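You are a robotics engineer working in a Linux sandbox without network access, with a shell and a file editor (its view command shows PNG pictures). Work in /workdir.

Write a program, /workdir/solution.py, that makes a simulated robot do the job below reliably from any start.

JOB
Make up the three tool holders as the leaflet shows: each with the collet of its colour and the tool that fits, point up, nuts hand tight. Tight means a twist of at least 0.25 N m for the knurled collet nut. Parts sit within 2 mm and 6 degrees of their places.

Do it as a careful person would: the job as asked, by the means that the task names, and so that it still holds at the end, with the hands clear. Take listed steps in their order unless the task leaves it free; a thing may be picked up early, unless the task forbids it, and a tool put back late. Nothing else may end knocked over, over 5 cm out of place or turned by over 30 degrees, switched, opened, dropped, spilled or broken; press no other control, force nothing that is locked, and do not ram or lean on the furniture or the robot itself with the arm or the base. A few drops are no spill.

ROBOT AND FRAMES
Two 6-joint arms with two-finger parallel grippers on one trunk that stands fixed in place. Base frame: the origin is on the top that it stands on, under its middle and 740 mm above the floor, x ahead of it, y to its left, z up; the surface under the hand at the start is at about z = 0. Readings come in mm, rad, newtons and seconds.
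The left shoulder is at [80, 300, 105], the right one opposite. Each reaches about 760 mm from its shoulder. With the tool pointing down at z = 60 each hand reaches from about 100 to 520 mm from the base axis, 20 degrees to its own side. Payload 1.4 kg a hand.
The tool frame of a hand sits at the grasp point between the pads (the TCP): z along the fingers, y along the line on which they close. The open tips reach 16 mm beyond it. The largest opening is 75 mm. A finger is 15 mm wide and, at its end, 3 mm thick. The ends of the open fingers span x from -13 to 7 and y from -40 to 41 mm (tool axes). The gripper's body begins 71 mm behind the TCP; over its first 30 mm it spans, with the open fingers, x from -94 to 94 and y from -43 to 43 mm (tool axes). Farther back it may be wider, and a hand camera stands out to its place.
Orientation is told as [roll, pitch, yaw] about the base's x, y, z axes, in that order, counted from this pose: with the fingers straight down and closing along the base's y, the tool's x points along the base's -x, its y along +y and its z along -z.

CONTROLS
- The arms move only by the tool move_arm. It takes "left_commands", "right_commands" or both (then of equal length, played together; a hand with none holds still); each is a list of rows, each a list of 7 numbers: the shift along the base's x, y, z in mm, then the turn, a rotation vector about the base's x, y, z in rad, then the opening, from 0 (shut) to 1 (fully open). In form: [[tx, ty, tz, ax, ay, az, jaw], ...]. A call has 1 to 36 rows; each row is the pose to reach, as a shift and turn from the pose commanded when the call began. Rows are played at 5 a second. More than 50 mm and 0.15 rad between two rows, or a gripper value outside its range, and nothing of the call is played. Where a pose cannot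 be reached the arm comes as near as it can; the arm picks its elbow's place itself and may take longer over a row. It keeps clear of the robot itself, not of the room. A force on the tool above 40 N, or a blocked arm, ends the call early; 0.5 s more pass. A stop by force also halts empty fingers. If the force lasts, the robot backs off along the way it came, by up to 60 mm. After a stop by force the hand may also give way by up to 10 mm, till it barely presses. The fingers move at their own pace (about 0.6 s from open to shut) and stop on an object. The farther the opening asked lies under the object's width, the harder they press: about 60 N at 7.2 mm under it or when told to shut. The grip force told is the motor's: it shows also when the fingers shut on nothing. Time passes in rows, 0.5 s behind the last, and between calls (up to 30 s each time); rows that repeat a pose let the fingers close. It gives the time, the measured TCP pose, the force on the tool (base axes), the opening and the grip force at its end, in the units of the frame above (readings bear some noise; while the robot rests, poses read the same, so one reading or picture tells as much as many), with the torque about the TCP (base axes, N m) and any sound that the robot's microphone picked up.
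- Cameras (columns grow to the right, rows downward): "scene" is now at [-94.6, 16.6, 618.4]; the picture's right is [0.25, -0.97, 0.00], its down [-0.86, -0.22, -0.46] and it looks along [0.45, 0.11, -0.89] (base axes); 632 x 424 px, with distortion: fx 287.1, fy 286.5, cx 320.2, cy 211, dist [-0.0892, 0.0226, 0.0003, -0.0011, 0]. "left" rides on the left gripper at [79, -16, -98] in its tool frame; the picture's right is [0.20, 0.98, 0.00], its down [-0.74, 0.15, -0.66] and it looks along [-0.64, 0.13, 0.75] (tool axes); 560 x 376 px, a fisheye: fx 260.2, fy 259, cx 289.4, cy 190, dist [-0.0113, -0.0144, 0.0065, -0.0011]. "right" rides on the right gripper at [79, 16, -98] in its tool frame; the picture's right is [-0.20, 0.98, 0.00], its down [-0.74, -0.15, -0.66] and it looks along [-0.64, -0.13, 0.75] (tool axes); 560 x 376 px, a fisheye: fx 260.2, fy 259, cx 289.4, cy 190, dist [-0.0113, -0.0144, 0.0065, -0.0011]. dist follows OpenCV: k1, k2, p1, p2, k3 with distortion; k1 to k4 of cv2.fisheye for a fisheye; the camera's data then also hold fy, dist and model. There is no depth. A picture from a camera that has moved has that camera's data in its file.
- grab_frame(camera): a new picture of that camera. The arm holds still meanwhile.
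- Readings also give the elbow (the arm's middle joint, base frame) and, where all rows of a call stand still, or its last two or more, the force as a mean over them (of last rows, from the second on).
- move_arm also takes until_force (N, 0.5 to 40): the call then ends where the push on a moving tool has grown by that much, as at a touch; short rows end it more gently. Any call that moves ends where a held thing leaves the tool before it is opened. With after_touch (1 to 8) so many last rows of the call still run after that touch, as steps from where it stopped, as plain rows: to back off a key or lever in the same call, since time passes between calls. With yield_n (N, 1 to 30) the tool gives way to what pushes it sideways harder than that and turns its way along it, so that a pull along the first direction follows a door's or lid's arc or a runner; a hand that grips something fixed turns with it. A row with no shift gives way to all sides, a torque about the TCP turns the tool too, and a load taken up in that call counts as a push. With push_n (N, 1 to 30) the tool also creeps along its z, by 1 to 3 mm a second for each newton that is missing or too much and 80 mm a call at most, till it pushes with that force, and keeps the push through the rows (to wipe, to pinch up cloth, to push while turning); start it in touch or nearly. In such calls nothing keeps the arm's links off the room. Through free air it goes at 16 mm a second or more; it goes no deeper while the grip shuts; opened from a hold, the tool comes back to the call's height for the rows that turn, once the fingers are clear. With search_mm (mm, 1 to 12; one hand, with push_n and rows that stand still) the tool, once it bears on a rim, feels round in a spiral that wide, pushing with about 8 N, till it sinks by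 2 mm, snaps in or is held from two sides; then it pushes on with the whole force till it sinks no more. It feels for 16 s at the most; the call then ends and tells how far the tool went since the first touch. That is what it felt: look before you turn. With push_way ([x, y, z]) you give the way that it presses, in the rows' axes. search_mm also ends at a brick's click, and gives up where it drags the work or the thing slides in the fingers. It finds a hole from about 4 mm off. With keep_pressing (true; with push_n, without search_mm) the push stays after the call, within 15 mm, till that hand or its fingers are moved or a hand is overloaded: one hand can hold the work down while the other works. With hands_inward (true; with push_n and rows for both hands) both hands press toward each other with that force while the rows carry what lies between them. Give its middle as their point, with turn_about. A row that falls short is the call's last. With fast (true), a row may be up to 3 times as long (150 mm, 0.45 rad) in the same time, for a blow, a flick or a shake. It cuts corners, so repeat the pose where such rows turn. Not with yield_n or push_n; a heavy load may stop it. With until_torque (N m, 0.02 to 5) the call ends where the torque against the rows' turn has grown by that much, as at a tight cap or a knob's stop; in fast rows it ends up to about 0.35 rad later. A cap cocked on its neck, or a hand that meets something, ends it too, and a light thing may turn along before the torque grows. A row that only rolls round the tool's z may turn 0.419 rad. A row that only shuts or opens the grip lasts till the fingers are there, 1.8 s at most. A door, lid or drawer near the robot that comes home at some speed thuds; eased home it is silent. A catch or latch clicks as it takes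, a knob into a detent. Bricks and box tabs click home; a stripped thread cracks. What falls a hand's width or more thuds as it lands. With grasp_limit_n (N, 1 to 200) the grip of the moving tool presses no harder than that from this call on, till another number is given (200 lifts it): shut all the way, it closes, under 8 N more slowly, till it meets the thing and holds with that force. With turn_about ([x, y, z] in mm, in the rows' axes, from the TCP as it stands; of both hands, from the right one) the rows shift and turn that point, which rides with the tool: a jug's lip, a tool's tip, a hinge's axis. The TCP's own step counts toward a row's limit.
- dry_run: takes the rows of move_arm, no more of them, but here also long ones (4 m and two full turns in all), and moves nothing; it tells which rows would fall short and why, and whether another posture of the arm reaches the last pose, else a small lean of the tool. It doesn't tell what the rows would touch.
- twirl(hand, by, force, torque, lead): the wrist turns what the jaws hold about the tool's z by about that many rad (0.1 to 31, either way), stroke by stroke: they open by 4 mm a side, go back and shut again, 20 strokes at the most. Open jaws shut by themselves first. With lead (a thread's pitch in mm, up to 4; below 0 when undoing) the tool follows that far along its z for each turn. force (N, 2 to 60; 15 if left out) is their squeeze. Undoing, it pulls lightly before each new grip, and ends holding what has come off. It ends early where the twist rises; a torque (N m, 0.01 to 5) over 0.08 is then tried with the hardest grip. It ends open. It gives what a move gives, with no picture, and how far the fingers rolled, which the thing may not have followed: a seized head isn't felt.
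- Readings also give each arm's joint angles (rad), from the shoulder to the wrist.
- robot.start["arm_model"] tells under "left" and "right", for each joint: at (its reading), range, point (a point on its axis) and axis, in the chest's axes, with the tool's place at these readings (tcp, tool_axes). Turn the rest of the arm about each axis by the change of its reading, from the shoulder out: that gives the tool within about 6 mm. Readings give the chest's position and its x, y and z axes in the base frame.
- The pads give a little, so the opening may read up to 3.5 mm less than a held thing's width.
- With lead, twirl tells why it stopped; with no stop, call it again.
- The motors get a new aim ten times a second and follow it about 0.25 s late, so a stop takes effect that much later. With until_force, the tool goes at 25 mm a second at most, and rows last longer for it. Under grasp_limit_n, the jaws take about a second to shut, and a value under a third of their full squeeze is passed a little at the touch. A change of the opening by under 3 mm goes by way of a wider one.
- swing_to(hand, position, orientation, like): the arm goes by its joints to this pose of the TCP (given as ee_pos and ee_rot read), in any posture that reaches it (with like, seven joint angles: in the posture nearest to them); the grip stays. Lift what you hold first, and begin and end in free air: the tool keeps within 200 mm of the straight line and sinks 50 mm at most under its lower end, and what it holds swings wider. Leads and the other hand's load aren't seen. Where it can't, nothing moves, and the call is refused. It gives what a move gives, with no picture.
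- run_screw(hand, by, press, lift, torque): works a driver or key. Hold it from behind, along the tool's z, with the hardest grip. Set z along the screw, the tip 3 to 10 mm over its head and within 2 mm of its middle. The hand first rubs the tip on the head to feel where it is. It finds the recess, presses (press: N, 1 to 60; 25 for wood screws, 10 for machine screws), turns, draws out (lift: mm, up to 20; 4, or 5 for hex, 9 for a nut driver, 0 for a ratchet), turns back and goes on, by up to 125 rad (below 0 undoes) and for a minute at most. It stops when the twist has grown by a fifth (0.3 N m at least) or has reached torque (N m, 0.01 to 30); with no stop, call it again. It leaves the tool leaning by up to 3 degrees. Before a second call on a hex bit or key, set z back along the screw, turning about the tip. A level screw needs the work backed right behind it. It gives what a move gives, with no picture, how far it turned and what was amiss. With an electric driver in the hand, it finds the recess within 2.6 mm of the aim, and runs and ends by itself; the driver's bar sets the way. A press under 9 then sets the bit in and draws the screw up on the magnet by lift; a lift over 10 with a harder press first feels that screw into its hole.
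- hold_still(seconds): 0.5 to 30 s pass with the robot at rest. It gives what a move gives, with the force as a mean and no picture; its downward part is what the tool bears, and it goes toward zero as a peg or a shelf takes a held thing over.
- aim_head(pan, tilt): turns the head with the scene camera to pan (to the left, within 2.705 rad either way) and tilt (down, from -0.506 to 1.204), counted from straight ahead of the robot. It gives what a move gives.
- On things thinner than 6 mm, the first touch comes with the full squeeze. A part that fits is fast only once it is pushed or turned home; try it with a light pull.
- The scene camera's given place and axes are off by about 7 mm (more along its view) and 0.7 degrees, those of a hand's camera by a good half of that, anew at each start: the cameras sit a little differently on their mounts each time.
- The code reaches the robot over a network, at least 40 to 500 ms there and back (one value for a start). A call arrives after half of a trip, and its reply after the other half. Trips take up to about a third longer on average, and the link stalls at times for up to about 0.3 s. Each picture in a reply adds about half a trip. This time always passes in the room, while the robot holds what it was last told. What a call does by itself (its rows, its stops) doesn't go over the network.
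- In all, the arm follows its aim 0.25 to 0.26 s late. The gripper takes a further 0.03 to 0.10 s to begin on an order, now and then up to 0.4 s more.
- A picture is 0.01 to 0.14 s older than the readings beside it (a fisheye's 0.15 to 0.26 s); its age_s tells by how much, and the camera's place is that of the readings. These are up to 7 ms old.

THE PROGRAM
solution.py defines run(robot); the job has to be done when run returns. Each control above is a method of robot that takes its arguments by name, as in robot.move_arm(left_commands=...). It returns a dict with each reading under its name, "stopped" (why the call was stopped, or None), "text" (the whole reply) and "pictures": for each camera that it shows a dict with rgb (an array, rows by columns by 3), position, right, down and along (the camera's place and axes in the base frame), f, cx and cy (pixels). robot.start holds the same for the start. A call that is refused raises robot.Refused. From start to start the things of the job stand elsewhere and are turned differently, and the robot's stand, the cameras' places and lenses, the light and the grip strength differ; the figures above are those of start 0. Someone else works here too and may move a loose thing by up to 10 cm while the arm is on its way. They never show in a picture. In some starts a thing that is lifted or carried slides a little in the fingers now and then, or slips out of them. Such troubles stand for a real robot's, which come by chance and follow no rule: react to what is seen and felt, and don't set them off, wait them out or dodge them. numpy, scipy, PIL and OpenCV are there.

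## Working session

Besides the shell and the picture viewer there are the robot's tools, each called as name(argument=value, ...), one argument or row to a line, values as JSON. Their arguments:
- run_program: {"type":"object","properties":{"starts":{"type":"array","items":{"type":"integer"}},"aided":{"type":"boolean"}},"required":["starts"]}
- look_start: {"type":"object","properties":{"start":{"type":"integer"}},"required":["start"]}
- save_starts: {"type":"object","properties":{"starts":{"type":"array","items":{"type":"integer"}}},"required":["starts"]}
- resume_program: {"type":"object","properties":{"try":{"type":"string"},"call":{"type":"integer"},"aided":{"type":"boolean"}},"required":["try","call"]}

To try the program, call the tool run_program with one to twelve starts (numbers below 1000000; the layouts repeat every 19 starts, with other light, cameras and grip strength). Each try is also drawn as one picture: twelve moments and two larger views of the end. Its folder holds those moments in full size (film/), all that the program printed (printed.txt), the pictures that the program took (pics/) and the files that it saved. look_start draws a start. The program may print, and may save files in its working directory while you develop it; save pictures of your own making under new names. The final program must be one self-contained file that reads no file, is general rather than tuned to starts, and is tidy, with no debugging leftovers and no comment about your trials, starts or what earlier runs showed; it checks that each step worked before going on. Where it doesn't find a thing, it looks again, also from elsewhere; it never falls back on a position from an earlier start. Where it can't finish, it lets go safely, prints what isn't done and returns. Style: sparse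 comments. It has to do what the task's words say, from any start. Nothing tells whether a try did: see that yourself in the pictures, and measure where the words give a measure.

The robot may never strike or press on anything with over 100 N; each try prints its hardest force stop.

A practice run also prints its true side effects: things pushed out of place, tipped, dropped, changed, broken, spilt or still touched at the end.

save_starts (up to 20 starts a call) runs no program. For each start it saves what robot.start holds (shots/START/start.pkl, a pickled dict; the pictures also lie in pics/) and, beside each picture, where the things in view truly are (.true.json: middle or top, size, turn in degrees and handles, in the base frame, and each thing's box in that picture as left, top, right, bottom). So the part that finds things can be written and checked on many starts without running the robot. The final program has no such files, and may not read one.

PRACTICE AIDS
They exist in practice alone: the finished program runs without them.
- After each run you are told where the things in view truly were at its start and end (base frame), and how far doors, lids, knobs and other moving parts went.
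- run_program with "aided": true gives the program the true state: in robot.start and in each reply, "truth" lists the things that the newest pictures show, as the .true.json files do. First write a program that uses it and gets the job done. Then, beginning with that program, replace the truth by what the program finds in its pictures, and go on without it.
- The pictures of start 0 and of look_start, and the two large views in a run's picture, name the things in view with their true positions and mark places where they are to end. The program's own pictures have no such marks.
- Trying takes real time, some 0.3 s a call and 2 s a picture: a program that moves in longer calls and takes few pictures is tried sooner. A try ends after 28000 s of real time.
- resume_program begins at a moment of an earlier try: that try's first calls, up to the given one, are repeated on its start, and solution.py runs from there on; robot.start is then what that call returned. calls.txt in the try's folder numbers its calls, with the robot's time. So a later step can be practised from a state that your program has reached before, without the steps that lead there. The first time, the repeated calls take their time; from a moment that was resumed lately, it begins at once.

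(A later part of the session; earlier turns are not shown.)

```bash
cd /workdir && cat src/h_rig.py src/i_job.py
```

```text
class Rig:
    """The robot at its bench: looks, and moves one arm at a time through free space."""

    HEAD_DOUBT = np.diag([5, 5, 10, .009, .009, .009]) ** 2

    def __init__(self, robot):
        self.robot = robot
        self.arms = [Arm(robot, name) for name in HANDS]
        self.scene = Scene(self.arms)

    def other(self, arm):
        return self.arms[arm is self.arms[0]]

    def look(self, arm):
        """Takes a picture by hand; where it shows the fixture, the arm learns where it really is."""
        trim, arm.trim = arm.trim, Pose()
        pic = arm.picture()
        self.scene.hide_arms(pic, [self.other(arm)])
        play, doubt = arm.camera_doubt(arm.q)
        covariance = self.scene.register(pic, play + doubt)
        if covariance is None:
            arm.trim, pic.pose = trim, trim @ pic.pose
        else:
            arm.learn(lambda error: np.r_[pic.pose.to(arm.real(arm.q, error) @ arm.mount(error))], play + covariance)
            arm.trim = pic.pose @ (arm.tool @ arm.mount()).inv()
            arm.views += 1
        pic.anchored = covariance is not None
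        return pic

    def glance(self, data=None):
        """Brings the scene up to date from the head's camera."""
        scene, pic = self.scene, Picture(data or self.robot.grab_frame(camera='scene')['pictures']['scene'])
        scene.hide_arms(pic, self.arms)
        if scene.fixture or scene.find_fixture(pic):
            scene.register(pic, self.HEAD_DOUBT)
            scene.find_leaflet(pic)
            scene.notice(pic)
        return pic

    def travel(self, arm, q, gap=None):
        self.park(self.other(arm))
        self.drive(arm, q, gap)

    def drive(self, arm, q, gap=None):
        room = Room(self.scene, arm, max(gap or 0, arm.gap))
        path = room.route(arm.joints(arm.aim), q, 25 if arm.views else 45)
        arm.trim, arm.lead = Pose(), arm.FRICTION.copy()
        arm.play(arm.paced(path, 28 if arm.held else 38) + [q], gap)

    def park(self, arm):
        if norm(arm.rest - arm.q) > .15:
            self.drive(arm, arm.rest)

    def view(self, arm, point, dislike=lambda q, eye: 0):
        room = Room(self.scene, arm, arm.OPENING)
        self.travel(arm, room.vantage(point, 210, dislike, 25 if arm.views else 45), arm.OPENING)
        return self.look(arm)

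    def calibrate(self, arm):
        """Looks at the fixture with the wrist bent in different ways."""
        nearest = min((h.pose.p for h in self.scene.holders.values()), key=lambda p: norm(p - arm.base))
        for wrist in ((0, 0, 0), (-.3, .5, 1.2), (-1.1, 0, 0), (-.3, -.5, -1.2), (-.5, 0, 0), (0, 0, .6), (0, 0, -.6)):
            if arm.views < 4:
                pic = self.view(arm, nearest + 60 * UP, lambda q, eye: norm((q[3:] - wrist) * (3, 2, 1)))
                if pic.anchored:
                    self.scene.notice(pic)
        if arm.views < 2:
            raise Trouble(f'the {arm.name} camera does not find the fixture')

    def survey(self):
        scene = self.scene
        self.glance(self.robot.start['pictures']['scene'])
        for pan, tilt in ((0, 1.), (-.4, .9), (.4, .9), (0, 1.2)):
            if not (scene.fixture and scene.leaflet.pose):
                self.robot.aim_head(pan=pan, tilt=tilt)
                self.glance()
        if not scene.fixture:
            raise Trouble('the holders are not to be seen')
        self.robot.aim_head(pan=0, tilt=1.05)
        for arm in self.arms:
            self.calibrate(arm)
            arm.rest = stance(arm, 1.5 * np.sign(arm.base[1]), 230, 230, .55)
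            self.park(arm)
        self.glance()

    def search(self, part):
        """Looks for a part from one place after another, beginning where it was last."""
        scene = self.scene
        places = [arm.base * (1, 1, 0) + r * heading(a * np.sign(arm.base[1])) for r, a in
                  ((160, .7), (330, .7), (240, 1.7), (300, -.2), (230, -1.1), (450, -.5), (480, .2))
                  for arm in self.arms[::-1]]
        if part.last:
            places = sorted([part.last.p * (1, 1, 0)] + places, key=lambda p: norm(p - part.last.p))
        for place in places:
            arm = min(self.arms, key=lambda arm: norm(arm.base - place))
            try:
                scene.notice(self.view(arm, place + 15 * UP))
            except Trouble:
                continue
            if part.pose is None:
                self.glance()
            if part.pose:
                return
        raise Trouble('it is nowhere to be seen')


class Target:
    """Where a part is to go: its pose there, from how far above it comes, and what it may touch."""

    def __init__(self, pose, rise=40., skip=()):
        self.pose, self.rise, self.skip = pose, rise, skip


class Job(Rig):
    TILTS = (.2, 0, .35, .5, -.2, .65, -.4, .8, 1.)
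    TWIST = .6

    def __init__(self, robot):
        super().__init__(robot)
        self.tight, self.troubles = set(), {}

    def stack(self, colour):
        return [self.scene.holders[colour], *(p for p in self.scene.parts if p.holder == colour)]

    def on(self, colour, kind):
        return next((p for p in self.stack(colour)[1:] if p.kind == kind), None)

    def over(self, colour, height):
        return Pose(self.scene.holders[colour].pose.p + height * UP)

    def seat(self, kind, colour):
        stack = self.stack(colour)
        top = max(t.pose.p[2] + t.shape.height for t in stack)
        return Target(self.over(colour, SEATS[kind]), top + 14 - SEATS[kind], stack)

    def access(self, arm, part, hold, target):
        """The cost and the spin of the best way down to a target with that hold."""
        room = Room(self.scene, arm, part.width + 18, [part, *target.skip])
        grasps = [hand_at(target.pose, spin, hold) for spin in SPINS]
        return min((room.cost([g.moved(f * target.rise * UP) for f in (1, 0, .5)]), s) for g, s in zip(grasps, SPINS))

    def plan(self, part, start, target):
        """The cost, arm, hold and spin of the best pick from which the part can go to the target."""
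        best = np.inf, None, None, None
        for tilt, arm in product(self.TILTS, self.arms):
            hold, cost = hold_of(part, tilt), 2 * (tilt - .15) ** 2
            if cost < best[0]:
                cost += self.access(arm, part, hold, target)[0]
            if cost < best[0]:
                more, spin = self.access(arm, part, hold, Target(start))
                if cost + more < best[0]:
                    best = cost + more, arm, hold, spin
        return best

    def fetch(self, part, seat):
        """Picks a part up for its seat, by way of a free place on the bench where that is easier."""
        cost, *pick = self.plan(part, part.pose, seat)
        stop = None
        for place in self.scene.free_places(part, (240, 0, 0))[:4] if part.kind != 'tool' else ():
            if cost > 1.5:
                first, second = self.plan(part, part.pose, Target(Pose(place))), self.plan(part, Pose(place), seat)
                if first[0] + second[0] + 1 < cost:
                    cost, pick, stop = first[0] + second[0] + 1, first[1:], Target(Pose(place))
        if cost == np.inf:
            raise Trouble('it is out of reach')
        LOG and print('PLAN', part.name, cost, pick[0].name, angle(pick[1].z, -UP), pick[2], part.pose.p, stop and stop.pose.p)  #D
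        self.pick(part, *pick)
        if stop:
            self.set_down(pick[0], stop)

    def set_down(self, arm, target):
        part = arm.held
        spin = self.access(arm, part, arm.hold, target)[1]
        at = lambda rise: hand_at(target.pose.moved(rise * UP), spin, arm.hold)
        self.travel(arm, arm.solve(at(40)))
        self.regard(arm)
        arm.settle(at(7), 1.5, 8)
        arm.go(at(-4), 2, free=False)
        self.release(arm)
        part.pose = Pose(part.pose.p * (1, 1, 0) + target.pose.p * UP, target.pose.R)
        arm.go(at(40), 8, free=False)

    def measure(self, pic, part, shift, rise):
        """Fits a part that rests somewhere near its known pose."""
        scene = self.scene
        if scene.in_block(part):
            block = Sighting(pic, TOOL_BLOCK, scene.tool_block.pose, on_bench(3, .03), scene.things(scene.tool_block))
            if block.score > .4:
                scene.set_tool_block(pic, block.pose)
                shift, rise = .7, .1
        seen = Sighting(pic, part.shape, part.pose, on_bench(shift, rise=rise), scene.things(part))
        LOG and print('measure', part.name, seen.score, seen.pose.p - part.pose.p, LOG.off(part, seen.pose))  #D
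        if seen.score < .35:
            raise Trouble('it is not where it was')
        part.pose = seen.pose

    def pick(self, part, arm, hold, spin):
        scene, expected, gap = self.scene, part.pose, part.width + 18
        at = lambda rise: hand_at(Pose(part.pose.p + rise * UP, expected.R), spin, hold)
        self.travel(arm, arm.solve(at(40)), gap)
        if part not in scene.notice(self.look(arm), expected.p, 170):
            scene.forget(part)
            raise Trouble('it is not where it was')
        if norm(part.pose.p - expected.p) > 18 or Room(scene, arm, gap, [part]).cost([at(20), at(0)]) == np.inf:
            raise Trouble('it stands elsewhere')
        try:
            arm.settle(at(30), 1.5)
            arm.settle(at(4), 1.5, 8)
            self.measure(self.look(arm), part, 3, 2)
            arm.settle(at(0), .7)
            arm.grip(0)
            if abs(arm.gap + 1.2 - part.width) > 2.5:
                raise Trouble('the fingers did not close on it')
            self.measure(self.look(arm), part, 1.5, .5)
        except Trouble:
            arm.grip(gap)
            arm.go(arm.tool.moved(36 * UP), free=False)
            raise
        arm.held, arm.hold = part, arm.tool.inv() @ part.pose @ Pose(R=rot(spin * UP))
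        arm.go(arm.tool.moved(38 * UP), 5, free=False)

    def regard(self, arm):
        """Looks at the fixture and at how the part sits in the fingers; tells whether it has slid."""
        part, pic = arm.held, self.look(arm)
        axes = np.kron(np.eye(2), arm.load.R)
        same, slid = (Sighting(pic, part.shape, arm.load, axes * spread, self.scene.things(part), arm.tool.p)
                      for spread in ([.3, .3, .2, .004, .003, 0], [3, .15, 4, .002, .1, 0]))
        moved = slid.score > 1.1 * same.score + .02
        LOG and print('regard', same.score, slid.score, (arm.load.inv() @ same.pose).p, (arm.load.inv() @ slid.pose).p, np.degrees(rotvec((arm.load.inv() @ slid.pose).R))[1], 'SLID' * int(moved), LOG.off(part, (slid if moved else same).pose))  #D
        part.pose = (slid if moved else same).pose
        arm.hold = arm.tool.inv() @ part.pose
        return moved

    def put(self, arm, colour):
        part, target = arm.held, self.seat(arm.held.kind, colour)
        mouth, seat, high = MOUTHS[part.kind], SEATS[part.kind], SEATS[part.kind] + target.rise
        cost, spin = self.access(arm, part, arm.hold, target)
        if cost == np.inf:
            raise Trouble('the holder is out of reach with this hold')
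        at = lambda height: hand_at(self.over(colour, height), spin, arm.hold)
        self.travel(arm, arm.solve(at(high)))
        self.regard(arm)
        arm.settle(at(high), 1.5)
        within = .45 if part.kind == 'tool' else .7
        entered = dict(collet=86, tool=100, nut=97)[part.kind]
        try:
            for nudge in ((0, 0), (0, 0), (1.2, 0), (-1.2, 0), (0, 1), (0, -1), (2.4, 0), (-2.4, 0)):
                aim = lambda height: at(height).moved(rot(spin * UP) @ (*nudge, 0))
                for _ in range(4):
                    arm.settle(aim(mouth + 4), within, 6)
                    self.regard(arm)
                    if norm((arm.load.p - (aim(0) @ arm.hold).p)[:2]) < 1.6 * within:
                        break
                arm.go(aim(entered - 7), 2, free=False)
                LOG and print('sank', nudge, arm.load.p - self.over(colour, 0).p, arm.force)  #D
                self.regard(arm)
                if arm.load.p[2] < entered:
                    break
                arm.go(arm.tool.moved(UP * max(mouth + 4 - arm.load.p[2], 2)), 4, free=False)
            else:
                raise Trouble('it does not go in')
            if part.kind == 'tool':
                arm.go(aim(seat - 1), 4, free=False)
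        except Trouble:
            if arm.held:
                arm.go(at(high), 6, free=False)
            raise
        self.release(arm)
        part.pose, part.holder = self.over(colour, seat), colour
        self.withdraw(arm)
        self.check(self.look(arm), part)

    def release(self, arm):
        part, arm.held = arm.held, None
        arm.play([arm.q])
        arm.grip(part.width + 13)

    def withdraw(self, arm):
        """Draws the open hand up and back, as far as the arm allows."""
        ways = [arm.tool.moved(rise * UP - back * arm.tool.z) for rise, back in ((20, 25), (0, 40), (0, 25), (0, 10))]
        arm.go(next((w for w in ways if arm.slack(arm.solve(w)) > .03), ways[-1]), 8, free=False)

    def check(self, pic, part):
        """Measures how far a part on a holder is from where it should be."""
        seen = Sighting(pic, part.shape, part.pose, on_bench(.5, rise=3), self.scene.things(part))
        LOG and print('check', part.name, seen.score, seen.pose.p - part.pose.p, LOG.off(part, seen.pose))  #D

    def strokes(self, nut):
        """The arm, hold and first and last spin of the longest easy stroke round a nut."""
        best = 0, None
        for tilt, arm in product(self.TILTS, self.arms):
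            hold, room = hold_of(nut, tilt), Room(self.scene, arm, nut.width + 14, self.stack(nut.holder))
            grasps = [hand_at(self.over(nut.holder, NUT_HOME - 3), spin, hold) for spin in SPINS]
            easy = np.array([room.cost([g, g.moved(12 * UP)]) < 1.6 for g in grasps] * 2)
            for i in np.flatnonzero(easy[1:len(SPINS) + 1] & ~easy[:len(SPINS)]):
                span = min(np.argmin(easy[i + 1:]) - 1, 20) * (SPINS[1] - SPINS[0])
                merit, low = min(span, 2.6) * (1 - .5 * tilt), SPINS[(i + 1) % len(SPINS)]
                if merit > best[0]:
                    best = merit, (arm, hold, low + span / 2 + min(span, 2.8) / 2, low + span / 2 - min(span, 2.8) / 2)
        if best[1] is None:
            raise Trouble('there is no room to turn it')
        return best[1]

    def tighten(self, nut):
        colour, gap = nut.holder, nut.width + 14
        arm, hold, first, last = self.strokes(nut)
        LOG and print('strokes', arm.name, angle(hold.z, -UP), first, last)  #D
        at = lambda spin, sunk=0: hand_at(nut.pose.moved(-sunk * UP), spin, hold)
        spin = lambda: (first + last) / 2 + rotvec(arm.tool.R @ at((first + last) / 2).R.T)[2]
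        arc = lambda a, b, sunk=0: [arm.solve(at(s, sunk)) for s in np.linspace(a, b, int(abs(b - a) / .11) + 2)]
        middle = at((first + last) / 2)
        ways = [middle.moved(rise * UP - back * middle.z) for rise, back in ((45, 30), (20, 40), (0, 45), (0, 20))]
        self.travel(arm, arm.solve(next((w for w in ways if arm.slack(arm.solve(w)) > .03), ways[-1])), gap)
        self.check(self.look(arm), nut)
        arm.settle(middle, 1.5, 8)
        try:
            turned = 0
            while True:
                if turned > 45:
                    raise Trouble('it turns without getting tight')
                arm.follow(arc(spin(), first))
                arm.settle(at(first), 1.3)
                arm.grip(0)
                if abs(arm.gap + 1.2 - nut.width) > 3:
                    raise Trouble('the fingers did not close on it')
                stopped = arm.follow(arc(first, last, 3), free=False, until_torque=.45)
                turned += first - spin()
                LOG and print('stroke', turned, stopped, arm.force, arm.torque, (arm.tool @ hold).p - self.over(colour, 0).p)  #D
                sunk = (first - spin()) * THREAD_PITCH / (2 * np.pi)
                nut.pose = self.over(colour, max(NUT_HOME, nut.pose.p[2] - sunk))
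                twist, goal = 0, spin()
                while stopped and twist < self.TWIST and goal > last - .15:
                    goal -= .03
                    arm.play(arc(goal + .03, goal, 1))
                    twist = (arm.torque + np.cross(arm.tool.p - nut.pose.p, arm.force) / 1000)[2]
                    LOG and print('  twist', twist, goal, spin(), arm.force, arm.torque)  #D
                arm.play([arm.q] * 2, gap)
                if twist >= self.TWIST:
                    break
        finally:
            arm.grip(gap)
            arm.follow(arc(spin(), (first + last) / 2))
            self.withdraw(arm)
        nut.pose = self.over(colour, NUT_HOME)
        self.check(self.look(arm), nut)
        self.tight.add(colour)

    def share(self, parts, colour):
        """Which of several like parts a holder gets, so that all have short ways to go."""
        parts = [p for p in parts if p.pose]
        colours = [colour] + [c for c in COLOURS if c != colour and not self.on(c, parts[0].kind)][:len(parts) - 1]
        ways = [[norm(p.pose.p - self.over(c, 0).p) ** 2 for p in parts] for c in colours]
        return parts[linear_sum_assignment(ways)[1][0]]

    def fit(self, kind, colour):
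        """One attempt at getting a part of that kind onto a holder."""
        scene = self.scene
        if not any(arm.held for arm in self.arms) and not self.on(colour, kind):
            parts = scene.loose(dict(collet=[scene.collets[colour]], tool=[scene.tools[colour]], nut=scene.nuts)[kind])
            self.glance()
            if not any(part.pose for part in parts):
                self.search(parts[0])
            self.fetch(self.share(parts, colour), self.seat(kind, colour))
        for arm in self.arms:
            if arm.held:
                self.put(arm, colour)
        if kind == 'nut' and self.on(colour, kind):
            self.tighten(self.on(colour, kind))

    def done(self, kind, colour):
        return colour in self.tight if kind == 'nut' else self.on(colour, kind) is not None

    def work(self):
        for kind, colour in product(SEATS, COLOURS):
            for attempt in range(6):
                if self.done(kind, colour) or colour in self.troubles:
                    break
                try:
                    self.fit(kind, colour)
                except Trouble as trouble:
                    LOG and print('TROUBLE', kind, colour, trouble)  #D
                    if attempt == 5:
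                        self.troubles[colour] = f'its {kind}: {trouble}'


def run(robot):
    job = Job(robot)
    job.survey()
    job.work()
    for arm in job.arms:
        job.park(arm)
    print(job.troubles)
```

```bash
cd /workdir/dev && cat logger.py state.py common.py m.py sub.py t_plan.py
```

```text
import pickle as _pk, traceback as _tb, time as _tm, builtins as _bi, io as _io, base64 as _b64
_out=[]
def print(*a): _out.append('[%d] '%(len(LOG.log)-1)+' '.join(('%.2f'%v if isinstance(v,(float,np.floating)) else str(v)) for v in a))
def _named():
    N={k:v for k,v in globals().items() if isinstance(v,(Lathe,Prism)) or (isinstance(v,type) and v.__module__==Pose.__module__)}
    N.update({'C'+k:v for k,v in COLLETS.items()});N.update({'T'+k:v for k,v in TOOLS.items()});N['robot']=globals().get('LOG');return N
def _dumps(o):
    I={id(v):k for k,v in _named().items()};b=_io.BytesIO()
    class P(_pk.Pickler):
        def persistent_id(s,o):return I.get(id(o))
    P(b).dump(o);return b.getvalue()
def _loads(b):
    N=_named()
    class U(_pk.Unpickler):
        def persistent_load(s,k):return N[k]
    return U(_io.BytesIO(b)).load()
class _Log:
    def __init__(s,r): s._r=r;s.start=r.start;s.Refused=r.Refused;s.log=[('start',None,r.start)];s.truth=r.start.get('truth');s.T={};s.extra=[];s.states={};s.job=None
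    def __getattr__(s,n):
        f=getattr(s._r,n)
        def g(**k):
            if s.job is not None:s.states[len(s.log)-1]=_dumps(s.job)
            t=_tm.time()
            try:o=f(**k)
            except s.Refused as e:
                s.log.append((n,k,{'text':'REFUSED '+str(e)}));print('REFUSED',e);raise
            s.log.append((n,k,o));s.T.setdefault(n,[]).append(_tm.time()-t)
            if n=='grab_frame' and o.get('truth'):s.truth=o['truth']
            if n!='grab_frame' and s.note():print('  >',s.note())
            return o
        return g
    def note(s):
        return ' | '.join(l for l in s.log[-1][2]['text'].split('\n') if l.strip() and not l.startswith(('left_','right_','chest','head','t:')) and 'joints allow' not in l)
    def true(s,name,near=None):
        if isinstance(name,Part):
            near=name.middle if name.pose is not None else np.zeros(3)
            name='nut' if name.kind=='nut' else name.colour+'-r' if name.kind=='collet' else dict(red='thin',yellow='drill',blue='thick')[name.colour]
        c=[t for t in s.truth or () if name in t['name']]
        if not c:return None
        t=min(c,key=lambda t:norm(np.array(t['centre'])-near));return [int(v) for v in t['centre']],t['tilt'],t['yaw'],t['foot_top_z']
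_run=run
_init=Job.__init__
def _init2(s,r):_init(s,r);LOG.job=s
Job.__init__=_init2
def run(robot):
    global LOG
    LOG=r=_Log(robot);np.set_printoptions(suppress=True,linewidth=170,precision=2);t=_tm.time()
    try:
        if '_STATE' in globals():
            job=_loads(_b64.b64decode(_STATE));r.job=job
            for a in job.arms:a.note(robot.start)
            resumed(job)
        else:_run(r)
    except Exception:print(_tb.format_exc());_bi.print('CRASH')
    finally:
        print('wall',_tm.time()-t,'cpu',_tm.process_time(),{k:(len(v),round(sum(v))) for k,v in r.T.items()})
        _pk.dump(r.log,open('log.pkl','wb'));open('log.txt','w').write('\n'.join(_out)+'\n');_pk.dump((r.extra,r.states),open('extra.pkl','wb'))
def _off(s,part,pose):
    t=s.true(part)
    if t is None or s.job is None:return ''
    if not hasattr(s.job,'F'):
        m=[t for t in s.start.get('truth') or () if 'magn' in t['name']]
        if not m:return ''
        s.job.F=np.array(m[0]['centre'])*(1,1,0)-(360,460,0)
    e=s.job.scene.fixture.local(pose(UP*part.shape.height/2))+s.job.F-t[0]
    return 'err %s true %s tilt %s'%(e.round(1),t[0],t[1])
_Log.off=_off
def resumed(job):
    job.work()
    for arm in job.arms:job.park(arm)
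_reg=Scene.register
def _reg2(s,pic,doubt):
    g=pic.pose;c=_reg(s,pic,doubt);d=g.to(pic.pose);print('look' if pic.fisheye else 'glance',pic.fit.score,int(pic.fit.count),d[0].round(1),np.degrees(d[1]).round(1));return c
Scene.register=_reg2
# state.py run call  -> /tmp/state.py to be added to a build
import sys,glob,pickle,base64
ex,st=pickle.load(open(glob.glob(f'/workdir/runs/{sys.argv[1]}*')[0]+'/extra.pkl','rb'))
open('/tmp/state.py','w').write('_STATE=%r\n'%base64.b64encode(st[int(sys.argv[2])]))
import glob,pickle,sys,os,json
os.chdir('/workdir');sys.path.insert(0,'dev')
for f in sorted(glob.glob('src/*.py')): exec(compile(open(f).read(),f,'exec'))
from mont import mont
np.set_printoptions(suppress=True,linewidth=170,precision=2)
def shots(run):
    L=pickle.load(open(glob.glob(f'runs/{run}*')[0]+'/log.pkl','rb'));last={};out=[]
    for i,(n,k,o) in enumerate(L):
        if 'left_ee_pos' in o: last=o
        if n=='grab_frame': out.append((i,k['camera'],o['pictures'][k['camera']],last,o.get('truth')))
    return L[0][2],out
def draw(pic,uvs,scale=3,box=None,cols=((0,0,255),(0,255,0),(255,0,255),(0,255,255)),flip=True):
    if box is None:
        a=np.vstack(uvs);lo=np.maximum(a.min(0)-10,0).astype(int);hi=(a.max(0)+10).astype(int);box=(*lo,*hi)
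    im=pic.rgb[box[1]:box[3],box[0]:box[2],::-1].astype(np.uint8)
    if scale>20: scale=scale/max(im.shape[:2])
    im=cv2.resize(im,None,fx=scale,fy=scale,interpolation=cv2.INTER_CUBIC)
    for uv,c in zip(uvs,cols*9):
        for p in (uv-box[:2]+.5)*scale-.5: cv2.circle(im,(int(round(p[0])),int(round(p[1]))),1 if scale>2.5 else 0,c,-1)
    return im[::-1,::-1].copy() if flip and pic.fisheye else im
class Run:
    "a logged try, with the program's state before each call"
    def __init__(s,run,extra=None):
        s.dir=glob.glob(f'runs/{run}*')[0];s.L=pickle.load(open(s.dir+'/log.pkl','rb'));s.extra,s.states=pickle.load(open(s.dir+'/extra.pkl','rb'))
    def job(s,i): return _loads(s.states[i])
    def pic(s,i):
        "picture of call i, posed with the state after it"
        n,k,o=s.L[i];c=k['camera'];pic=Picture(o['pictures'][c]);J=s.job(i if i in s.states else i-1)
        if c!='scene':
            a=J.arms[HANDS.index(c)];pic.pose=a.tool@a.mount();pic.free[grown(gripper_mask(pic,a.mount(),a.gap),3)]=0
            J.scene.hide_arms(pic,[b for b in J.arms if b is not a]);return pic,J,a
        J.scene.hide_arms(pic,J.arms);return pic,J,None
    def truth(s,i,name,near=0):
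        c=[t for t in s.L[i][2].get('truth',()) if name in t['name']]
        return min(c,key=lambda t:norm(np.array(t['centre'])-near)) if c else None
import io as _io,pickle as _pk
_s=open('dev/logger.py').read();exec(_s[_s.index('def _named'):_s.index('class _Log')])
LOG=None
if 0:
    class Job:pass
# m.py run cols scale crop|- calls...  -> v/m.png (pictures by call number)
import sys,pickle,glob,cv2,numpy as np
sys.path.insert(0,'/workdir/dev');from mont import mont
run,cols,sc,crop=sys.argv[1:5];L=pickle.load(open(glob.glob(f'/workdir/runs/{run}*')[0]+'/log.pkl','rb'));ims=[]
for i in sys.argv[5:]:
    n,k,o=L[int(i)];c=k['camera'] if k else 'scene';im=np.array(o['pictures'][c]['rgb'],np.uint8)[...,::-1]
    if c!='scene':im=im[::-1,::-1]
    if crop!='-':a=[int(v) for v in crop.split(',')];im=im[a[1]:a[3],a[0]:a[2]]
    ims.append(cv2.resize(im,None,fx=float(sc),fy=float(sc),interpolation=cv2.INTER_CUBIC if float(sc)>1 else cv2.INTER_AREA))
mont(ims,'/workdir/v/m.png',int(cols),sys.argv[5:])
import sys
def sub(f,a,b):
    f='/workdir/src/'+f if '/' not in f else f
    s=open(f).read()
    assert s.count(a)==1,(f,s.count(a),a[:70])
    open(f,'w').write(s.replace(a,b))
def cut(f,a,z,b):
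    "replace from the start of a up to (not including) z; z=None: to the end"
    f='/workdir/src/'+f if '/' not in f else f
    s=open(f).read()
    assert s.count(a)==1,(f,s.count(a),a[:70])
    i=s.index(a);j=len(s) if z is None else s.index(z,i+1)
    open(f,'w').write(s[:i]+b+s[j:])
exec(open('/workdir/dev/common.py').read())
import time
class Fake:
    def __init__(s,st):s.start=st
def setup(s):
    d=pickle.load(open(f'shots/{s}/start.pkl','rb'));T=json.load(open(f'shots/{s}/pics/000_scene.true.json'))['things']
    J=Job(Fake(d));S=J.scene;g=lambda n:[t for t in T if n in t['name']]
    P=lambda t,a=0:Pose(np.array(t['centre'])*(1,1,0),rot(UP*np.radians(t['yaw']+90)*a))
    S.fixture=Pose(P(g('magn')[0]).p-(360,460,0));poses=holder_poses(S.fixture)
    S.holders={c:Thing(c,HOLDER,p) for c,p in zip(COLOURS,poses)};S.fixed+=[Thing('plate',PLATE,S.fixture)]+[Thing('lug',LUG,p@Pose((34,0,0))) for p in poses]
    S.leaflet.pose=P(g('leaflet')[0],1)@Pose((-96,0,0));S.tool_block.pose=P(g('tool block')[0],1);S.collet_block.pose=P(g('collet block')[0],1)
    for c,n in zip(COLOURS,('thin','drill','thick')):S.collets[c].pose=P(g(c+'-r')[0]);S.tools[c].pose=P(g(n)[0]).moved(4*UP) if g(n) else None
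    for t in S.tools.values():
        if t.pose is None:t.pose=Pose([p for p in S.tool_block.pose(TOOL_SLOTS) if all(u.pose is None or norm(u.pose.p-p)>9 for u in S.tools.values())][0])
    for n,t in zip(S.nuts,g('nut')):n.pose=P(t)
    return J
if __name__=='__main__':
  for s in map(int,sys.argv[1:]) if sys.argv[1:] else range(19):
    t0=time.time();J=setup(s);S=J.scene;o=[]
    def drive(arm,q,gap=None):
        path=Room(S,arm,max(gap or 0,arm.gap)).route(arm.q,q,25 if arm.views else 45);n=len(arm.paced(path,35));arm.q=q;arm.aim=arm.pose(q);arm.gap=gap or arm.gap
        if n>42:o.append(f'<long {n}>')
    J.drive=drive
    def at(arm,pose):arm.q=arm.solve(pose);arm.aim=arm.pose(arm.q)
    try:
        for arm in J.arms:
            def look(arm):
                arm.views+=1
                if len(sys.argv)==2:print(arm.q)
                class P:anchored=False
                return P
            J.look=look;J.calibrate(arm)
            arm.rest=stance(arm,1.5*np.sign(arm.base[1]),230,230,.55);J.park(arm)
        for kind,c in product(SEATS,COLOURS):
            parts=S.loose(dict(collet=[S.collets[c]],tool=[S.tools[c]],nut=S.nuts)[kind])
            part=J.share(parts,c)
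            def pick(part,arm,hold,spin):
                g=hand_at(part.pose.moved(40*UP),spin,hold);J.travel(arm,arm.solve(g),part.width+18)
                o.append(f'{arm.name[0]}{np.arctan2(-hold.z[0],-hold.z[2]):.2f}:{J.access(arm,part,hold,Target(part.pose))[0]:.1f}'.replace('0.','.'));arm.held,arm.hold,arm.gap=part,hold,part.width
            def down(arm,t):
                co,sp=J.access(arm,arm.held,arm.hold,t);J.travel(arm,arm.solve(hand_at(t.pose.moved(t.rise*UP),sp,arm.hold)));arm.held.pose=t.pose;arm.held=None
                if not t.skip:o.append('>%d,%d>'%tuple(t.pose.p[:2]))
                if co>.5:o.append('(%.1f)'%co)
            J.pick,J.set_down=pick,down
            for k in range(3):
                if not any(a.held for a in J.arms):J.fetch(part,J.seat(kind,c))
            down([a for a in J.arms if a.held][0],J.seat(kind,c))
            part.pose,part.holder=J.over(c,SEATS[kind]),c
            if kind=='nut':a,h,f,l=J.strokes(part);o.append(f'[{a.name[0]}{angle(h.z,-UP):.2f} {f-l:.1f}]'.replace('0.','.'))
    except Trouble as e:o.append('TROUBLE '+str(e))
    print(s,*o,round(time.time()-t0))
```

```bash
cd /workdir && grep -v -E '^\[[0-9]+\] (look|glance)' runs/011_start0/log.txt | sed -n 1,90p | cut -c1-210
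```

```text
[21] PLAN collet for the red holder 0.01 left 0.20 -1.05 [186.15  58.8    0.16] None
[26] measure collet for the red holder 0.67 [ 0.11 -0.11  0.02] err [ 0.7 -1.4 -1.1] true [178, 63, 17] tilt 0
[32] measure collet for the red holder 0.60 [-0.54 -0.43 -0.14] err [ 1.1 -0.8 -1.3] true [177, 62, 17] tilt 1
[35] regard 0.59 0.61 [-0.01  0.13 -0.02] [ 0.24  0.09 -0.48] 0.60  err [ 1.5  0.2 -1.8] true [307, 201, 131] tilt 1
[40] regard 0.60 0.64 [-0.02  0.06 -0.02] [ 0.27  0.05 -0.57] 0.66  err [ 1.3 -0.4 -1.2] true [309, 201, 122] tilt 1
[41] sank (0, 0) [ 0.44  0.04 82.46] [ 1.7 -0.2  3.5]
[42] regard 0.60 0.64 [ 0.02 -0.15 -0.01] [ 0.28 -0.02 -0.67] 0.87  err [ 1.1 -0.7 -1.4] true [309, 201, 100] tilt 1
[46] check collet for the red holder 0.65 [ 0.11  0.07 -0.09] err [ 0.1  0.1 -0.1] true [310, 200, 94] tilt 0
[47] PLAN collet for the yellow holder 0.04 left 0.20 -1.26 [207.53 167.58   0.13] None
[52] measure collet for the yellow holder 0.67 [ 0.52 -0.86 -0.81] err [ 0.5 -1.3 -1.7] true [199, 171, 17] tilt 0
[55] measure collet for the yellow holder 0.62 [ 0.32  0.01 -0.06] err [ 0.8 -1.3 -1.7] true [199, 171, 17] tilt 0
[58] regard 0.69 0.70 [-0.14  0.04 -0.06] [ 0.02  0.04 -0.41] 0.30  err [ 0.6 -0.9 -1.5] true [307, 99, 134] tilt 0
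[67] regard 0.68 0.69 [-0.03  0.   -0.01] [ 0.18  0.02 -0.37] 0.23  err [ 0.8 -0.2 -1.9] true [309, 101, 123] tilt 0
[68] sank (0, 0) [ 0.84 -0.6  81.69] [ 1.2 -1.7  3.7]
[69] regard 0.60 0.64 [-0.01 -0.06 -0.01] [-0.94 -0.   -0.11] 1.90  err [ 0.9 -0.3 -1.3] true [310, 100, 100] tilt 0
[73] check collet for the yellow holder 0.66 [ 0.15  0.07 -0.8 ] err [ 0.2  0.1 -0.8] true [310, 100, 94] tilt 0
[74] PLAN collet for the blue holder 0.01 left 0.20 0.63 [219.01 456.73  -2.27] None
[79] measure collet for the blue holder 0.64 [ 1.11 -0.09 -1.32] err [ 1.   0.7 -0.3] true [209, 451, 17] tilt 0
[87] measure collet for the blue holder 0.65 [-0.01  0.86 -0.09] err [ 1.   1.5 -0.3] true [209, 451, 17] tilt 1
[90] regard 0.69 0.69 [ 0.04  0.   -0.01] [ 0.4   0.02 -0.38] 0.05  err [ 0.9 -0.6 -1.3] true [307, 3, 132] tilt 0
[96] regard 0.70 0.71 [ 0.01 -0.02 -0.02] [ 0.38 -0.   -0.44] 0.21  err [ 1.  -0.6 -0.9] true [309, 0, 121] tilt 0
[97] sank (0, 0) [ 1.51 -1.89 82.97] [ 1.8 -2.2  0.2]
[98] regard 0.67 0.70 [ 0.03  0.02 -0.  ] [-0.42  0.01 -0.14] 1.11  err [ 0.4 -0.8 -1.4] true [311, -1, 101] tilt 0
[102] check collet for the blue holder 0.66 [ 0.13  0.14 -0.59] err [ 0.1  0.2 -0.6] true [310, 0, 94] tilt 0
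[103] PLAN tool for the red holder 0.85 right 0.80 0.63 [ 353.17 -230.72    4.3 ] None
[110] measure tool for the red holder 0.55 [0.12 0.17 0.01] err [ 1.  -0.2 -0. ] true [344, -225, 37] tilt 0
[113] measure tool for the red holder 0.56 [-0.01  0.13  0.  ] err [ 1.1  0.1 -0.5] true [344, -225, 37] tilt 0
[116] regard 0.53 0.74 [0.04 0.16 0.02] [ 5.01 -0.02 -1.52] -3.30 SLID err [ 2.3  3.4 -2.6] true [309, 193, 159] tilt 1
[127] regard 0.72 0.77 [ 0.05 -0.03  0.02] [ 0.6  -0.05 -1.07] -0.07  err [ 3.   2.7 -2.8] true [308, 198, 150] tilt 4
[137] regard 0.79 0.81 [ 0.03 -0.01  0.  ] [ 0.99 -0.06 -0.54] -0.50  err [ 2.5  3.3 -2.4] true [309, 198, 151] tilt 4
[147] regard 0.73 0.80 [ 0.05 -0.    0.01] [ 0.78 -0.04 -1.24] -0.21  err [ 2.3  3.5 -2.7] true [307, 196, 151] tilt 4
[157] regard 0.73 0.82 [ 0.01  0.   -0.01] [ 0.65 -0.04 -1.15] -0.08 SLID err [ 2.7  3.6 -4.7] true [307, 196, 151] tilt 4
[158] sank (0, 0) [  2.31   4.72 105.98] [2.1 3.8 1.4]
[159] regard 0.84 0.85 [ 0.02 -0.01  0.  ] [ 0.43 -0.04 -0.19] 0.14  err [ 3.1  3.6 -2.6] true [309, 200, 143] tilt 2
[166] regard 0.82 0.86 [ 0.04 -0.03  0.01] [ 0.69 -0.05 -1.04] -0.09  err [ 3.1  3.7 -3.2] true [307, 195, 148] tilt 4
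[176] regard 0.77 0.85 [ 0.07 -0.01  0.02] [ 0.94 -0.06  0.09] -0.43  err [ 3.1  4.4 -1. ] true [308, 196, 149] tilt 4
[182] regard 0.83 0.84 [0.03 0.02 0.  ] [ 0.57 -0.04 -1.05] 0.16  err [ 3.   3.8 -3.6] true [307, 195, 147] tilt 5
[190] regard 0.84 0.83 [ 0.   -0.   -0.01] [ 0.64 -0.05 -2.59] -0.32  err [ 3.2  3.4 -5. ] true [307, 196, 151] tilt 4
[191] sank (0, 0) [  2.38   4.49 107.64] [1.2 1.7 2.8]
[192] regard 0.85 0.86 [0.03 0.01 0.  ] [ 0.68 -0.04 -1.  ] -0.05  err [ 2.9  4.1 -3.5] true [309, 199, 144] tilt 2
[197] regard 0.83 0.87 [ 0.03 -0.03  0.01] [ 0.51 -0.05 -0.78] 0.17  err [ 3.   3.1 -5.1] true [307, 197, 150] tilt 4
[202] regard 0.80 0.83 [ 0.09 -0.02  0.03] [ 0.88 -0.06  0.04] -0.42  err [ 3.5  3.9 -3.7] true [307, 197, 152] tilt 4
[203] sank (1.2, 0) [  3.26   6.81 102.75] [1.5 3.  2.1]
[204] regard 0.82 0.84 [0.02 0.01 0.  ] [ 1.05 -0.04 -0.99] -0.61  err [ 3.   3.8 -3.1] true [310, 201, 137] tilt 3
[213] regard 0.83 0.86 [ 0.11 -0.01  0.04] [ 0.81 -0.05 -0.12] -0.27  err [ 3.4  5.  -0.4] true [307, 195, 150] tilt 4
[223] regard 0.83 0.85 [ 0.12 -0.02  0.05] [ 0.7  -0.04 -0.87] 0.16  err [ 2.   2.9 -3.6] true [306, 193, 148] tilt 5
[228] regard 0.79 0.85 [ 0.   -0.01 -0.01] [ 0.66 -0.05 -0.97] 0.06  err [ 3.1  3.6 -3.9] true [307, 196, 151] tilt 4
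[238] regard 0.78 0.82 [ 0.03 -0.01  0.  ] [ 0.66 -0.04 -0.98] 0.05  err [ 3.3  3.7 -3.5] true [307, 196, 151] tilt 4
[239] sank (-1.2, 0) [  1.37   3.93 108.39] [1.2 4.2 3.6]
[240] regard 0.85 0.87 [ 0.02 -0.02  0.  ] [ 0.29 -0.04 -0.99] 0.17  err [ 3.3  4.  -3.3] true [308, 198, 144] tilt 2
[248] regard 0.81 0.87 [-0.01 -0.01 -0.02] [ 0.32 -0.04 -3.79] 0.37  err [ 3.4  4.6 -3.3] true [306, 195, 150] tilt 4
[250] regard 0.82 0.86 [-0.   -0.01 -0.02] [ 0.61 -0.05 -0.9 ] -0.00  err [ 3.4  3.5 -3.9] true [306, 196, 150] tilt 4
[260] regard 0.79 0.79 [ 0.05 -0.02  0.01] [ 0.22 -0.04 -3.67] 0.60  err [ 3.6  4.1 -3.4] true [306, 196, 152] tilt 4
[261] sank (0, 1) [  1.33   5.71 108.21] [1.4 2.7 3.6]
[262] regard 0.86 0.88 [ 0.02 -0.01  0.  ] [ 0.21 -0.03 -0.84] 0.59  err [ 3.2  4.5 -3.3] true [308, 199, 144] tilt 2
[271] regard 0.80 0.86 [ 0.01  0.01 -0.01] [ 0.49 -0.03 -3.78] 0.24  err [ 3.   3.6 -3. ] true [307, 196, 150] tilt 4
[274] regard 0.79 0.83 [ 0.03 -0.01  0.  ] [-0.77  0.02 -3.7 ] 1.43  err [ 3.6  4.  -3.7] true [306, 195, 152] tilt 4
[283] regard 0.80 0.86 [ 0.01  0.02 -0.01] [ 0.61 -0.03 -0.95] -0.04  err [ 2.7  4.4 -4.4] true [308, 194, 151] tilt 4
[286] regard 0.86 0.86 [ 0.1  -0.02  0.04] [ 0.6  -0.05 -0.11] -0.06  err [ 3.4  4.3 -3.4] true [308, 195, 152] tilt 4
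[287] sank (0, -1) [  1.91   4.   108.69] [1.2 3.3 2.7]
[288] regard 0.87 0.85 [ 0.02 -0.01  0.  ] [ 0.29 -0.03 -0.02] 0.14  err [ 3.4  4.1 -3.3] true [309, 197, 144] tilt 2
[292] regard 0.86 0.87 [ 0.03 -0.01  0.  ] [ 0.57 -0.05 -0.34] -0.04  err [ 3.3  4.3 -4. ] true [309, 197, 152] tilt 4
[296] regard 0.85 0.87 [ 0.05 -0.    0.01] [ 0.61 -0.05 -0.31] 0.03  err [ 3.2  4.  -4. ] true [309, 196, 152] tilt 4
[306] regard 0.81 0.83 [ 0.06 -0.02  0.02] [ 0.41 -0.04 -1.04] 0.09  err [ 3.2  4.1 -3. ] true [307, 198, 150] tilt 4
[316] regard 0.85 0.88 [ 0.02  0.   -0.  ] [ 0.36 -0.03 -1.3 ] 0.42  err [ 3.7  4.7 -3.2] true [306, 196, 147] tilt 5
[317] sank (2.4, 0) [  2.84   8.75 108.5 ] [2.  3.4 4. ]
[318] regard 0.85 0.88 [ 0.02 -0.    0.  ] [-0.14 -0.02 -3.65] 1.06  err [ 3.3  4.5 -3.1] true [309, 202, 144] tilt 2
[326] regard 0.75 0.87 [ 0.02 -0.01 -0.  ] [-0.01 -0.01 -1.4 ] 0.72 SLID err [ 3.7  4.9 -4.9] true [305, 193, 150] tilt 4
[327] sank (-2.4, 0) [ -3.57  -3.58 103.26] [2.  3.4 4.8]
[328] regard 0.85 0.87 [ 0.02 -0.02  0.  ] [ 0.38 -0.04  0.08] 0.18  err [ 3.1  4.8 -3.4] true [304, 190, 140] tilt 3
[330] TROUBLE tool red it does not go in
[332] regard 0.77 0.86 [0.05 0.01 0.01] [ 1.09 -0.06  0.33] -0.54 SLID err [ 4.4  5.8 -3.7] true [306, 194, 156] tilt 4
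[343] regard 0.85 0.86 [-0.04 -0.04 -0.03] [-0.55 -0.02 -2.93] 0.98  err [ 4.5  6.2 -4.3] true [305, 193, 152] tilt 4
[353] regard 0.87 0.88 [ 0.04 -0.01  0.01] [ 0.58 -0.04 -0.25] 0.03  err [ 4.1  5.4 -4.7] true [305, 191, 151] tilt 5
[363] regard 0.84 0.88 [-0.01  0.01 -0.02] [ 0.28 -0.02 -0.71] 0.38  err [ 3.9  5.3 -4.8] true [306, 193, 153] tilt 4
[373] regard 0.87 0.88 [ 0.02 -0.01 -0.  ] [ 0.1  -0.03 -0.37] 0.55  err [ 3.7  4.4 -5.1] true [305, 193, 148] tilt 5
[374] sank (0, 0) [  2.39   6.78 106.4 ] [2.1 3.  4.5]
[375] regard 0.89 0.89 [ 0.01 -0.01 -0.  ] [ 0.09 -0.02 -0.36] 0.37  err [ 4.2  5.2 -4.4] true [309, 201, 144] tilt 2
[382] regard 0.87 0.88 [-0.03 -0.   -0.03] [ 0.37 -0.03 -2.95] 0.12  err [ 3.8  5.5 -4.3] true [306, 194, 151] tilt 4
[383] sank (0, 0) [  4.56   6.69 107.05] [0.1 1.3 5. ]
[384] regard 0.89 0.90 [ 0.02  0.01 -0.  ] [ 0.3  -0.02 -0.21] 0.30  err [ 4.8  5.6 -4.5] true [308, 200, 144] tilt 2
[393] regard 0.85 0.88 [-0.02 -0.   -0.02] [ 0.46 -0.04 -2.91] 0.01  err [ 3.7  5.7 -4.5] true [306, 195, 151] tilt 4
[403] regard 0.84 0.86 [-0.02 -0.   -0.02] [ 0.16 -0.02 -0.52] 0.33  err [ 3.4  5.3 -5.6] true [306, 195, 153] tilt 4
[410] regard 0.83 0.85 [-0.02  0.02 -0.02] [ 0.57 -0.03 -0.79] -0.10  err [ 4.   5.3 -4.8] true [307, 195, 152] tilt 4
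[412] regard 0.82 0.84 [ 0.01  0.   -0.01] [ 0.21 -0.02 -0.61] 0.35  err [ 3.8  5.1 -5. ] true [307, 195, 153] tilt 4
[413] sank (1.2, 0) [  2.43   6.22 107.85] [1.1 3.2 2.2]
[414] regard 0.89 0.90 [ 0.01 -0.02  0.  ] [ 0.02 -0.03 -0.52] 0.40  err [ 3.7  5.9 -4.5] true [309, 198, 144] tilt 2
[417] regard 0.87 0.88 [-0.06  0.02 -0.04] [ 0.63 -0.04 -0.71] -0.23  err [ 3.6  5.9 -5.1] true [306, 192, 153] tilt 4
[422] regard 0.85 0.87 [ 0.03 -0.02  0.01] [ 0.3  -0.04 -0.12] 0.03  err [ 3.8  5.  -4.6] true [305, 193, 151] tilt 4
[428] regard 0.87 0.88 [-0.05  0.01 -0.04] [ 0.12 -0.02 -3.21] 0.40  err [ 4.4  5.7 -5.2] true [305, 193, 153] tilt 4
```

```bash
cd /workdir && grep -v -E '^\[[0-9]+\] (look|glance)' runs/011_start13/log.txt | sed -n 22,90p | cut -c1-210
```

```text
[94] regard 0.46 0.52 [-0.03  0.01 -0.03] [ 1.16 -0.04 -1.65] 0.65  err [-0.2 -0.7 -0.9] true [260, -251, 122] tilt 1
[97] regard 0.50 0.55 [-0.01  0.02 -0.02] [ 1.13 -0.03 -1.61] 0.83  err [ 0.6  0.2 -1. ] true [260, -250, 121] tilt 1
[98] sank (0, 0) [-0.47  0.63 81.89] [ 2.1 -0.4  2.9]
[99] regard 0.45 0.58 [-0.01  0.15 -0.02] [ 2.69  0.03 -2.41] -0.29 SLID err [ 2.8  0.1 -3.2] true [259, -249, 100] tilt 1
[103] check collet for the blue holder 0.65 [ 0.1  0.1 -0.4] err [ 0.1  0.1 -0.4] true [260, -250, 94] tilt 0
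[104] PLAN tool for the red holder 0.09 right 0.35 -1.26 [ 203.18 -521.54    3.72] None
[109] measure tool for the red holder 0.48 [-0.17  0.08 -0.01] err [0.3 2.6 0.5] true [189, -529, 37] tilt 0
[114] measure tool for the red holder 0.51 [ 0.3   0.08 -0.  ] err [1.  1.8 0.4] true [189, -528, 37] tilt 0
[117] regard 0.41 0.60 [-0.01 -0.14  0.  ] [ 4.49  0.09 -2.06] -1.55 SLID err [ 1.7  1.5 -0.8] true [261, -51, 161] tilt 0
[124] regard 0.59 0.57 [-0.03  0.04 -0.01] [ 0.26  0.01 -4.43] -0.06  err [ 1.4  1.4 -1.2] true [258, -52, 149] tilt 2
[127] regard 0.56 0.59 [-0.01  0.05 -0.01] [-2.21  0.08 -1.48] 3.89  err [ 1.7  0.8 -0.8] true [258, -51, 149] tilt 2
[128] sank (0, 0) [ -0.72   0.31 110.08] [-1.4 -2.   8.2]
[129] regard 0.60 0.58 [0.01 0.   0.01] [-0.1  -0.   -0.24] 0.55  err [ 1.4  1.4 -0.7] true [257, -53, 144] tilt 0
[135] regard 0.59 0.58 [-0.01 -0.   -0.  ] [-0.08  0.01 -4.25] 0.10  err [ 0.8  1.4 -1.1] true [259, -52, 148] tilt 2
[138] regard 0.58 0.56 [-0.01  0.01 -0.  ] [ 0.22  0.02 -4.2 ] -0.32  err [ 0.7  1.  -0.6] true [259, -52, 148] tilt 2
[143] regard 0.59 0.60 [-0.02 -0.02 -0.  ] [-0.31  0.01 -0.26] 0.72  err [ 1.   1.1 -1. ] true [259, -53, 149] tilt 2
[146] regard 0.57 0.62 [-0.01  0.01 -0.  ] [-0.28  0.02 -0.32] 0.78  err [ 1.   1.1 -0.5] true [259, -52, 148] tilt 2
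[147] sank (0, 0) [ -0.53   0.17 110.3 ] [-0.4 -0.8  9.6]
[148] regard 0.60 0.59 [ 0.02 -0.03  0.01] [-0.15 -0.01 -0.15] 0.51  err [ 0.7  1.7 -0.7] true [258, -54, 144] tilt 0
[152] regard 0.58 0.60 [-0.04  0.01 -0.02] [-0.37  0.02 -0.4 ] 0.88  err [ 1.5  1.2 -1.1] true [259, -51, 148] tilt 2
[156] regard 0.55 0.61 [-0.02 -0.   -0.  ] [-0.64  0.02 -0.39] 1.34  err [ 1.3  1.1 -1. ] true [259, -51, 149] tilt 2
[161] regard 0.54 0.59 [0. 0. 0.] [-0.79  0.03 -0.46] 1.58  err [1.4 1.6 0.2] true [259, -51, 148] tilt 1
[162] sank (1.2, 0) [ 2.16  3.57 94.12] [1.6 1.2 1.1]
[163] regard 0.63 0.64 [ 0.01 -0.05  0.01] [-0.37 -0.01  0.09] 0.55  err [ 1.7  1.5 -0.7] true [260, -50, 127] tilt 2
[168] check tool for the red holder 0.57 [ 0.06 -0.06 -0.15] err [ 0.1 -0.1 -0.2] true [260, -50, 110] tilt 0
[169] PLAN tool for the yellow holder 0.11 right 0.35 -1.05 [ 203.6  -407.55    4.26] None
[175] measure tool for the yellow holder 0.31 [ 0.49  0.22 -0.  ] err [1.  0.9 0.3] true [191, -416, 41] tilt 0
[177] TROUBLE tool yellow it is not where it was
[178] PLAN tool for the yellow holder 0.12 right 0.35 -1.05 [ 202.82 -408.53    4.33] None
[183] measure tool for the yellow holder 0.35 [-0.37 -0.15 -0.  ] err [0.5 1.1 0.3] true [191, -416, 41] tilt 0
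[185] TROUBLE tool yellow it is not where it was
[186] PLAN tool for the yellow holder 0.12 right 0.35 -1.05 [ 203.18 -407.96    4.33] None
[191] measure tool for the yellow holder 0.31 [ 0.52  0.21 -0.  ] err [1.3 1.3 0.2] true [191, -416, 41] tilt 0
[193] TROUBLE tool yellow it is not where it was
[194] PLAN tool for the yellow holder 0.12 right 0.35 -1.05 [ 203.03 -408.09    4.23] None
[199] measure tool for the yellow holder 0.35 [-0.34 -0.16  0.  ] err [0.4 0.7 0.4] true [191, -416, 41] tilt 0
[201] TROUBLE tool yellow it is not where it was
[202] PLAN tool for the yellow holder 0.12 right 0.35 -1.05 [ 203.09 -408.34    4.37] None
[207] measure tool for the yellow holder 0.35 [-0.37 -0.14 -0.  ] err [0.4 0.9 0.2] true [191, -416, 41] tilt 0
[209] TROUBLE tool yellow it is not where it was
[210] PLAN tool for the yellow holder 0.12 right 0.35 -1.05 [ 203.1  -408.16    4.24] None
[215] measure tool for the yellow holder 0.36 [-0.32 -0.1  -0.  ] err [ 0.1  1.2 -0.4] true [191, -416, 41] tilt 0
[218] measure tool for the yellow holder 0.42 [-0.04 -0.02 -0.  ] err [0.7 0.9 0. ] true [191, -416, 41] tilt 0
[221] regard 0.41 0.56 [-0.01 -0.06  0.  ] [ 3.55  0.   -1.72] -2.17 SLID err [ 0.8  0.5 -0.6] true [262, -151, 160] tilt 1
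[226] regard 0.51 0.54 [ 0.01 -0.17  0.01] [ 1.93 -0.01 -2.94] -0.98  err [ 1.4  0.7 -1.1] true [258, -151, 153] tilt 3
[227] sank (0, 0) [  1.36   1.26 110.03] [-1.5 -0.5 11.7]
[228] regard 0.54 0.61 [ 0.   -0.15  0.  ] [ 3.03 -0.02 -2.01] -1.95  err [ 1.6  0.7 -1.1] true [258, -151, 148] tilt 1
[231] regard 0.53 0.62 [ 0.01  0.02 -0.01] [ 3.32 -0.04 -2.44] -2.30 SLID err [ 3.6  1.4 -3.4] true [258, -151, 152] tilt 3
[239] regard 0.63 0.67 [ 0.03 -0.17  0.01] [-1.47  0.02 -1.26] 2.19  err [ 2.7  1.7 -3.5] true [258, -153, 155] tilt 6
[242] regard 0.65 0.71 [ 0.03 -0.05  0.  ] [-1.04  0.05 -1.77] 2.40  err [ 3.4  1.6 -3.4] true [257, -153, 155] tilt 6
[248] regard 0.64 0.74 [ 0.02 -0.04  0.  ] [-1.2   0.04 -1.49] 2.10 SLID err [ 3.   1.2 -5.5] true [257, -151, 155] tilt 6
[249] sank (0, 0) [ -0.71   0.6  105.93] [ 0.5  0.3 10. ]
[250] regard 0.69 0.75 [ 0.03 -0.    0.01] [ 2.26 -0.05 -0.31] -1.19  err [ 3.3  2.  -5. ] true [255, -153, 148] tilt 2
[258] regard 0.68 0.71 [0.05 0.03 0.01] [ 1.57 -0.04 -2.84] -0.85  err [ 4.   1.2 -5.3] true [257, -152, 157] tilt 4
[266] regard 0.65 0.72 [ 0.05 -0.01  0.  ] [-1.22  0.03 -3.46] 2.04  err [ 3.1  1.6 -5.5] true [258, -151, 157] tilt 4
[267] sank (1.2, 0) [ -0.     0.75 106.24] [-1.6  0.  10.9]
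[268] regard 0.68 0.74 [ 0.03 -0.01  0.  ] [ 2.05 -0.05 -0.39] -0.99  err [ 3.8  2.1 -4.9] true [255, -153, 148] tilt 2
[273] regard 0.68 0.75 [-0.05  0.01 -0.02] [ 0.35  0.01 -1.06] 1.24  err [ 3.1  1.4 -5. ] true [256, -153, 156] tilt 4
[280] regard 0.69 0.72 [0.03 0.02 0.  ] [ 0.32 -0.01 -0.71] 0.94  err [ 3.2  1.5 -5.5] true [256, -153, 158] tilt 3
[282] regard 0.68 0.74 [ 0.03 -0.01  0.01] [ 0.23  0.   -0.86] 1.31  err [ 3.9  1.2 -4.6] true [255, -153, 157] tilt 4
[284] regard 0.69 0.74 [-0.    0.01 -0.01] [ 0.25  0.   -0.92] 1.20  err [ 4.   1.3 -5.2] true [255, -153, 157] tilt 4
[285] sank (-1.2, 0) [  0.16  -0.24 106.22] [ 0.7 -0.1  9.3]
[286] regard 0.68 0.74 [ 0.05 -0.    0.01] [ 1.76 -0.05  0.21] -0.82  err [ 3.9  1.4 -4.9] true [255, -153, 148] tilt 2
[290] regard 0.66 0.74 [ 0.03 -0.04 -0.  ] [-2.03  0.01 -0.7 ] 2.88  err [ 3.4  1.4 -5. ] true [256, -151, 157] tilt 4
[291] sank (0, 1) [  0.62   1.54 105.89] [-0.6  1.   8.7]
[292] regard 0.70 0.75 [0.03 0.   0.  ] [ 2.08 -0.05 -0.44] -1.04  err [ 4.3  1.4 -5. ] true [255, -151, 148] tilt 2
[297] regard 0.67 0.72 [ 0.02  0.02 -0.01] [ 0.35 -0.01 -0.94] 1.10  err [ 3.8  1.7 -4.7] true [257, -153, 156] tilt 4
[298] sank (0, -1) [  0.08  -0.83 106.21] [ 0.3 -0.2  8.6]
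[299] regard 0.72 0.76 [0.03 0.02 0.  ] [ 1.54 -0.05 -0.36] -0.74  err [ 3.8  1.4 -5. ] true [255, -154, 148] tilt 2
```

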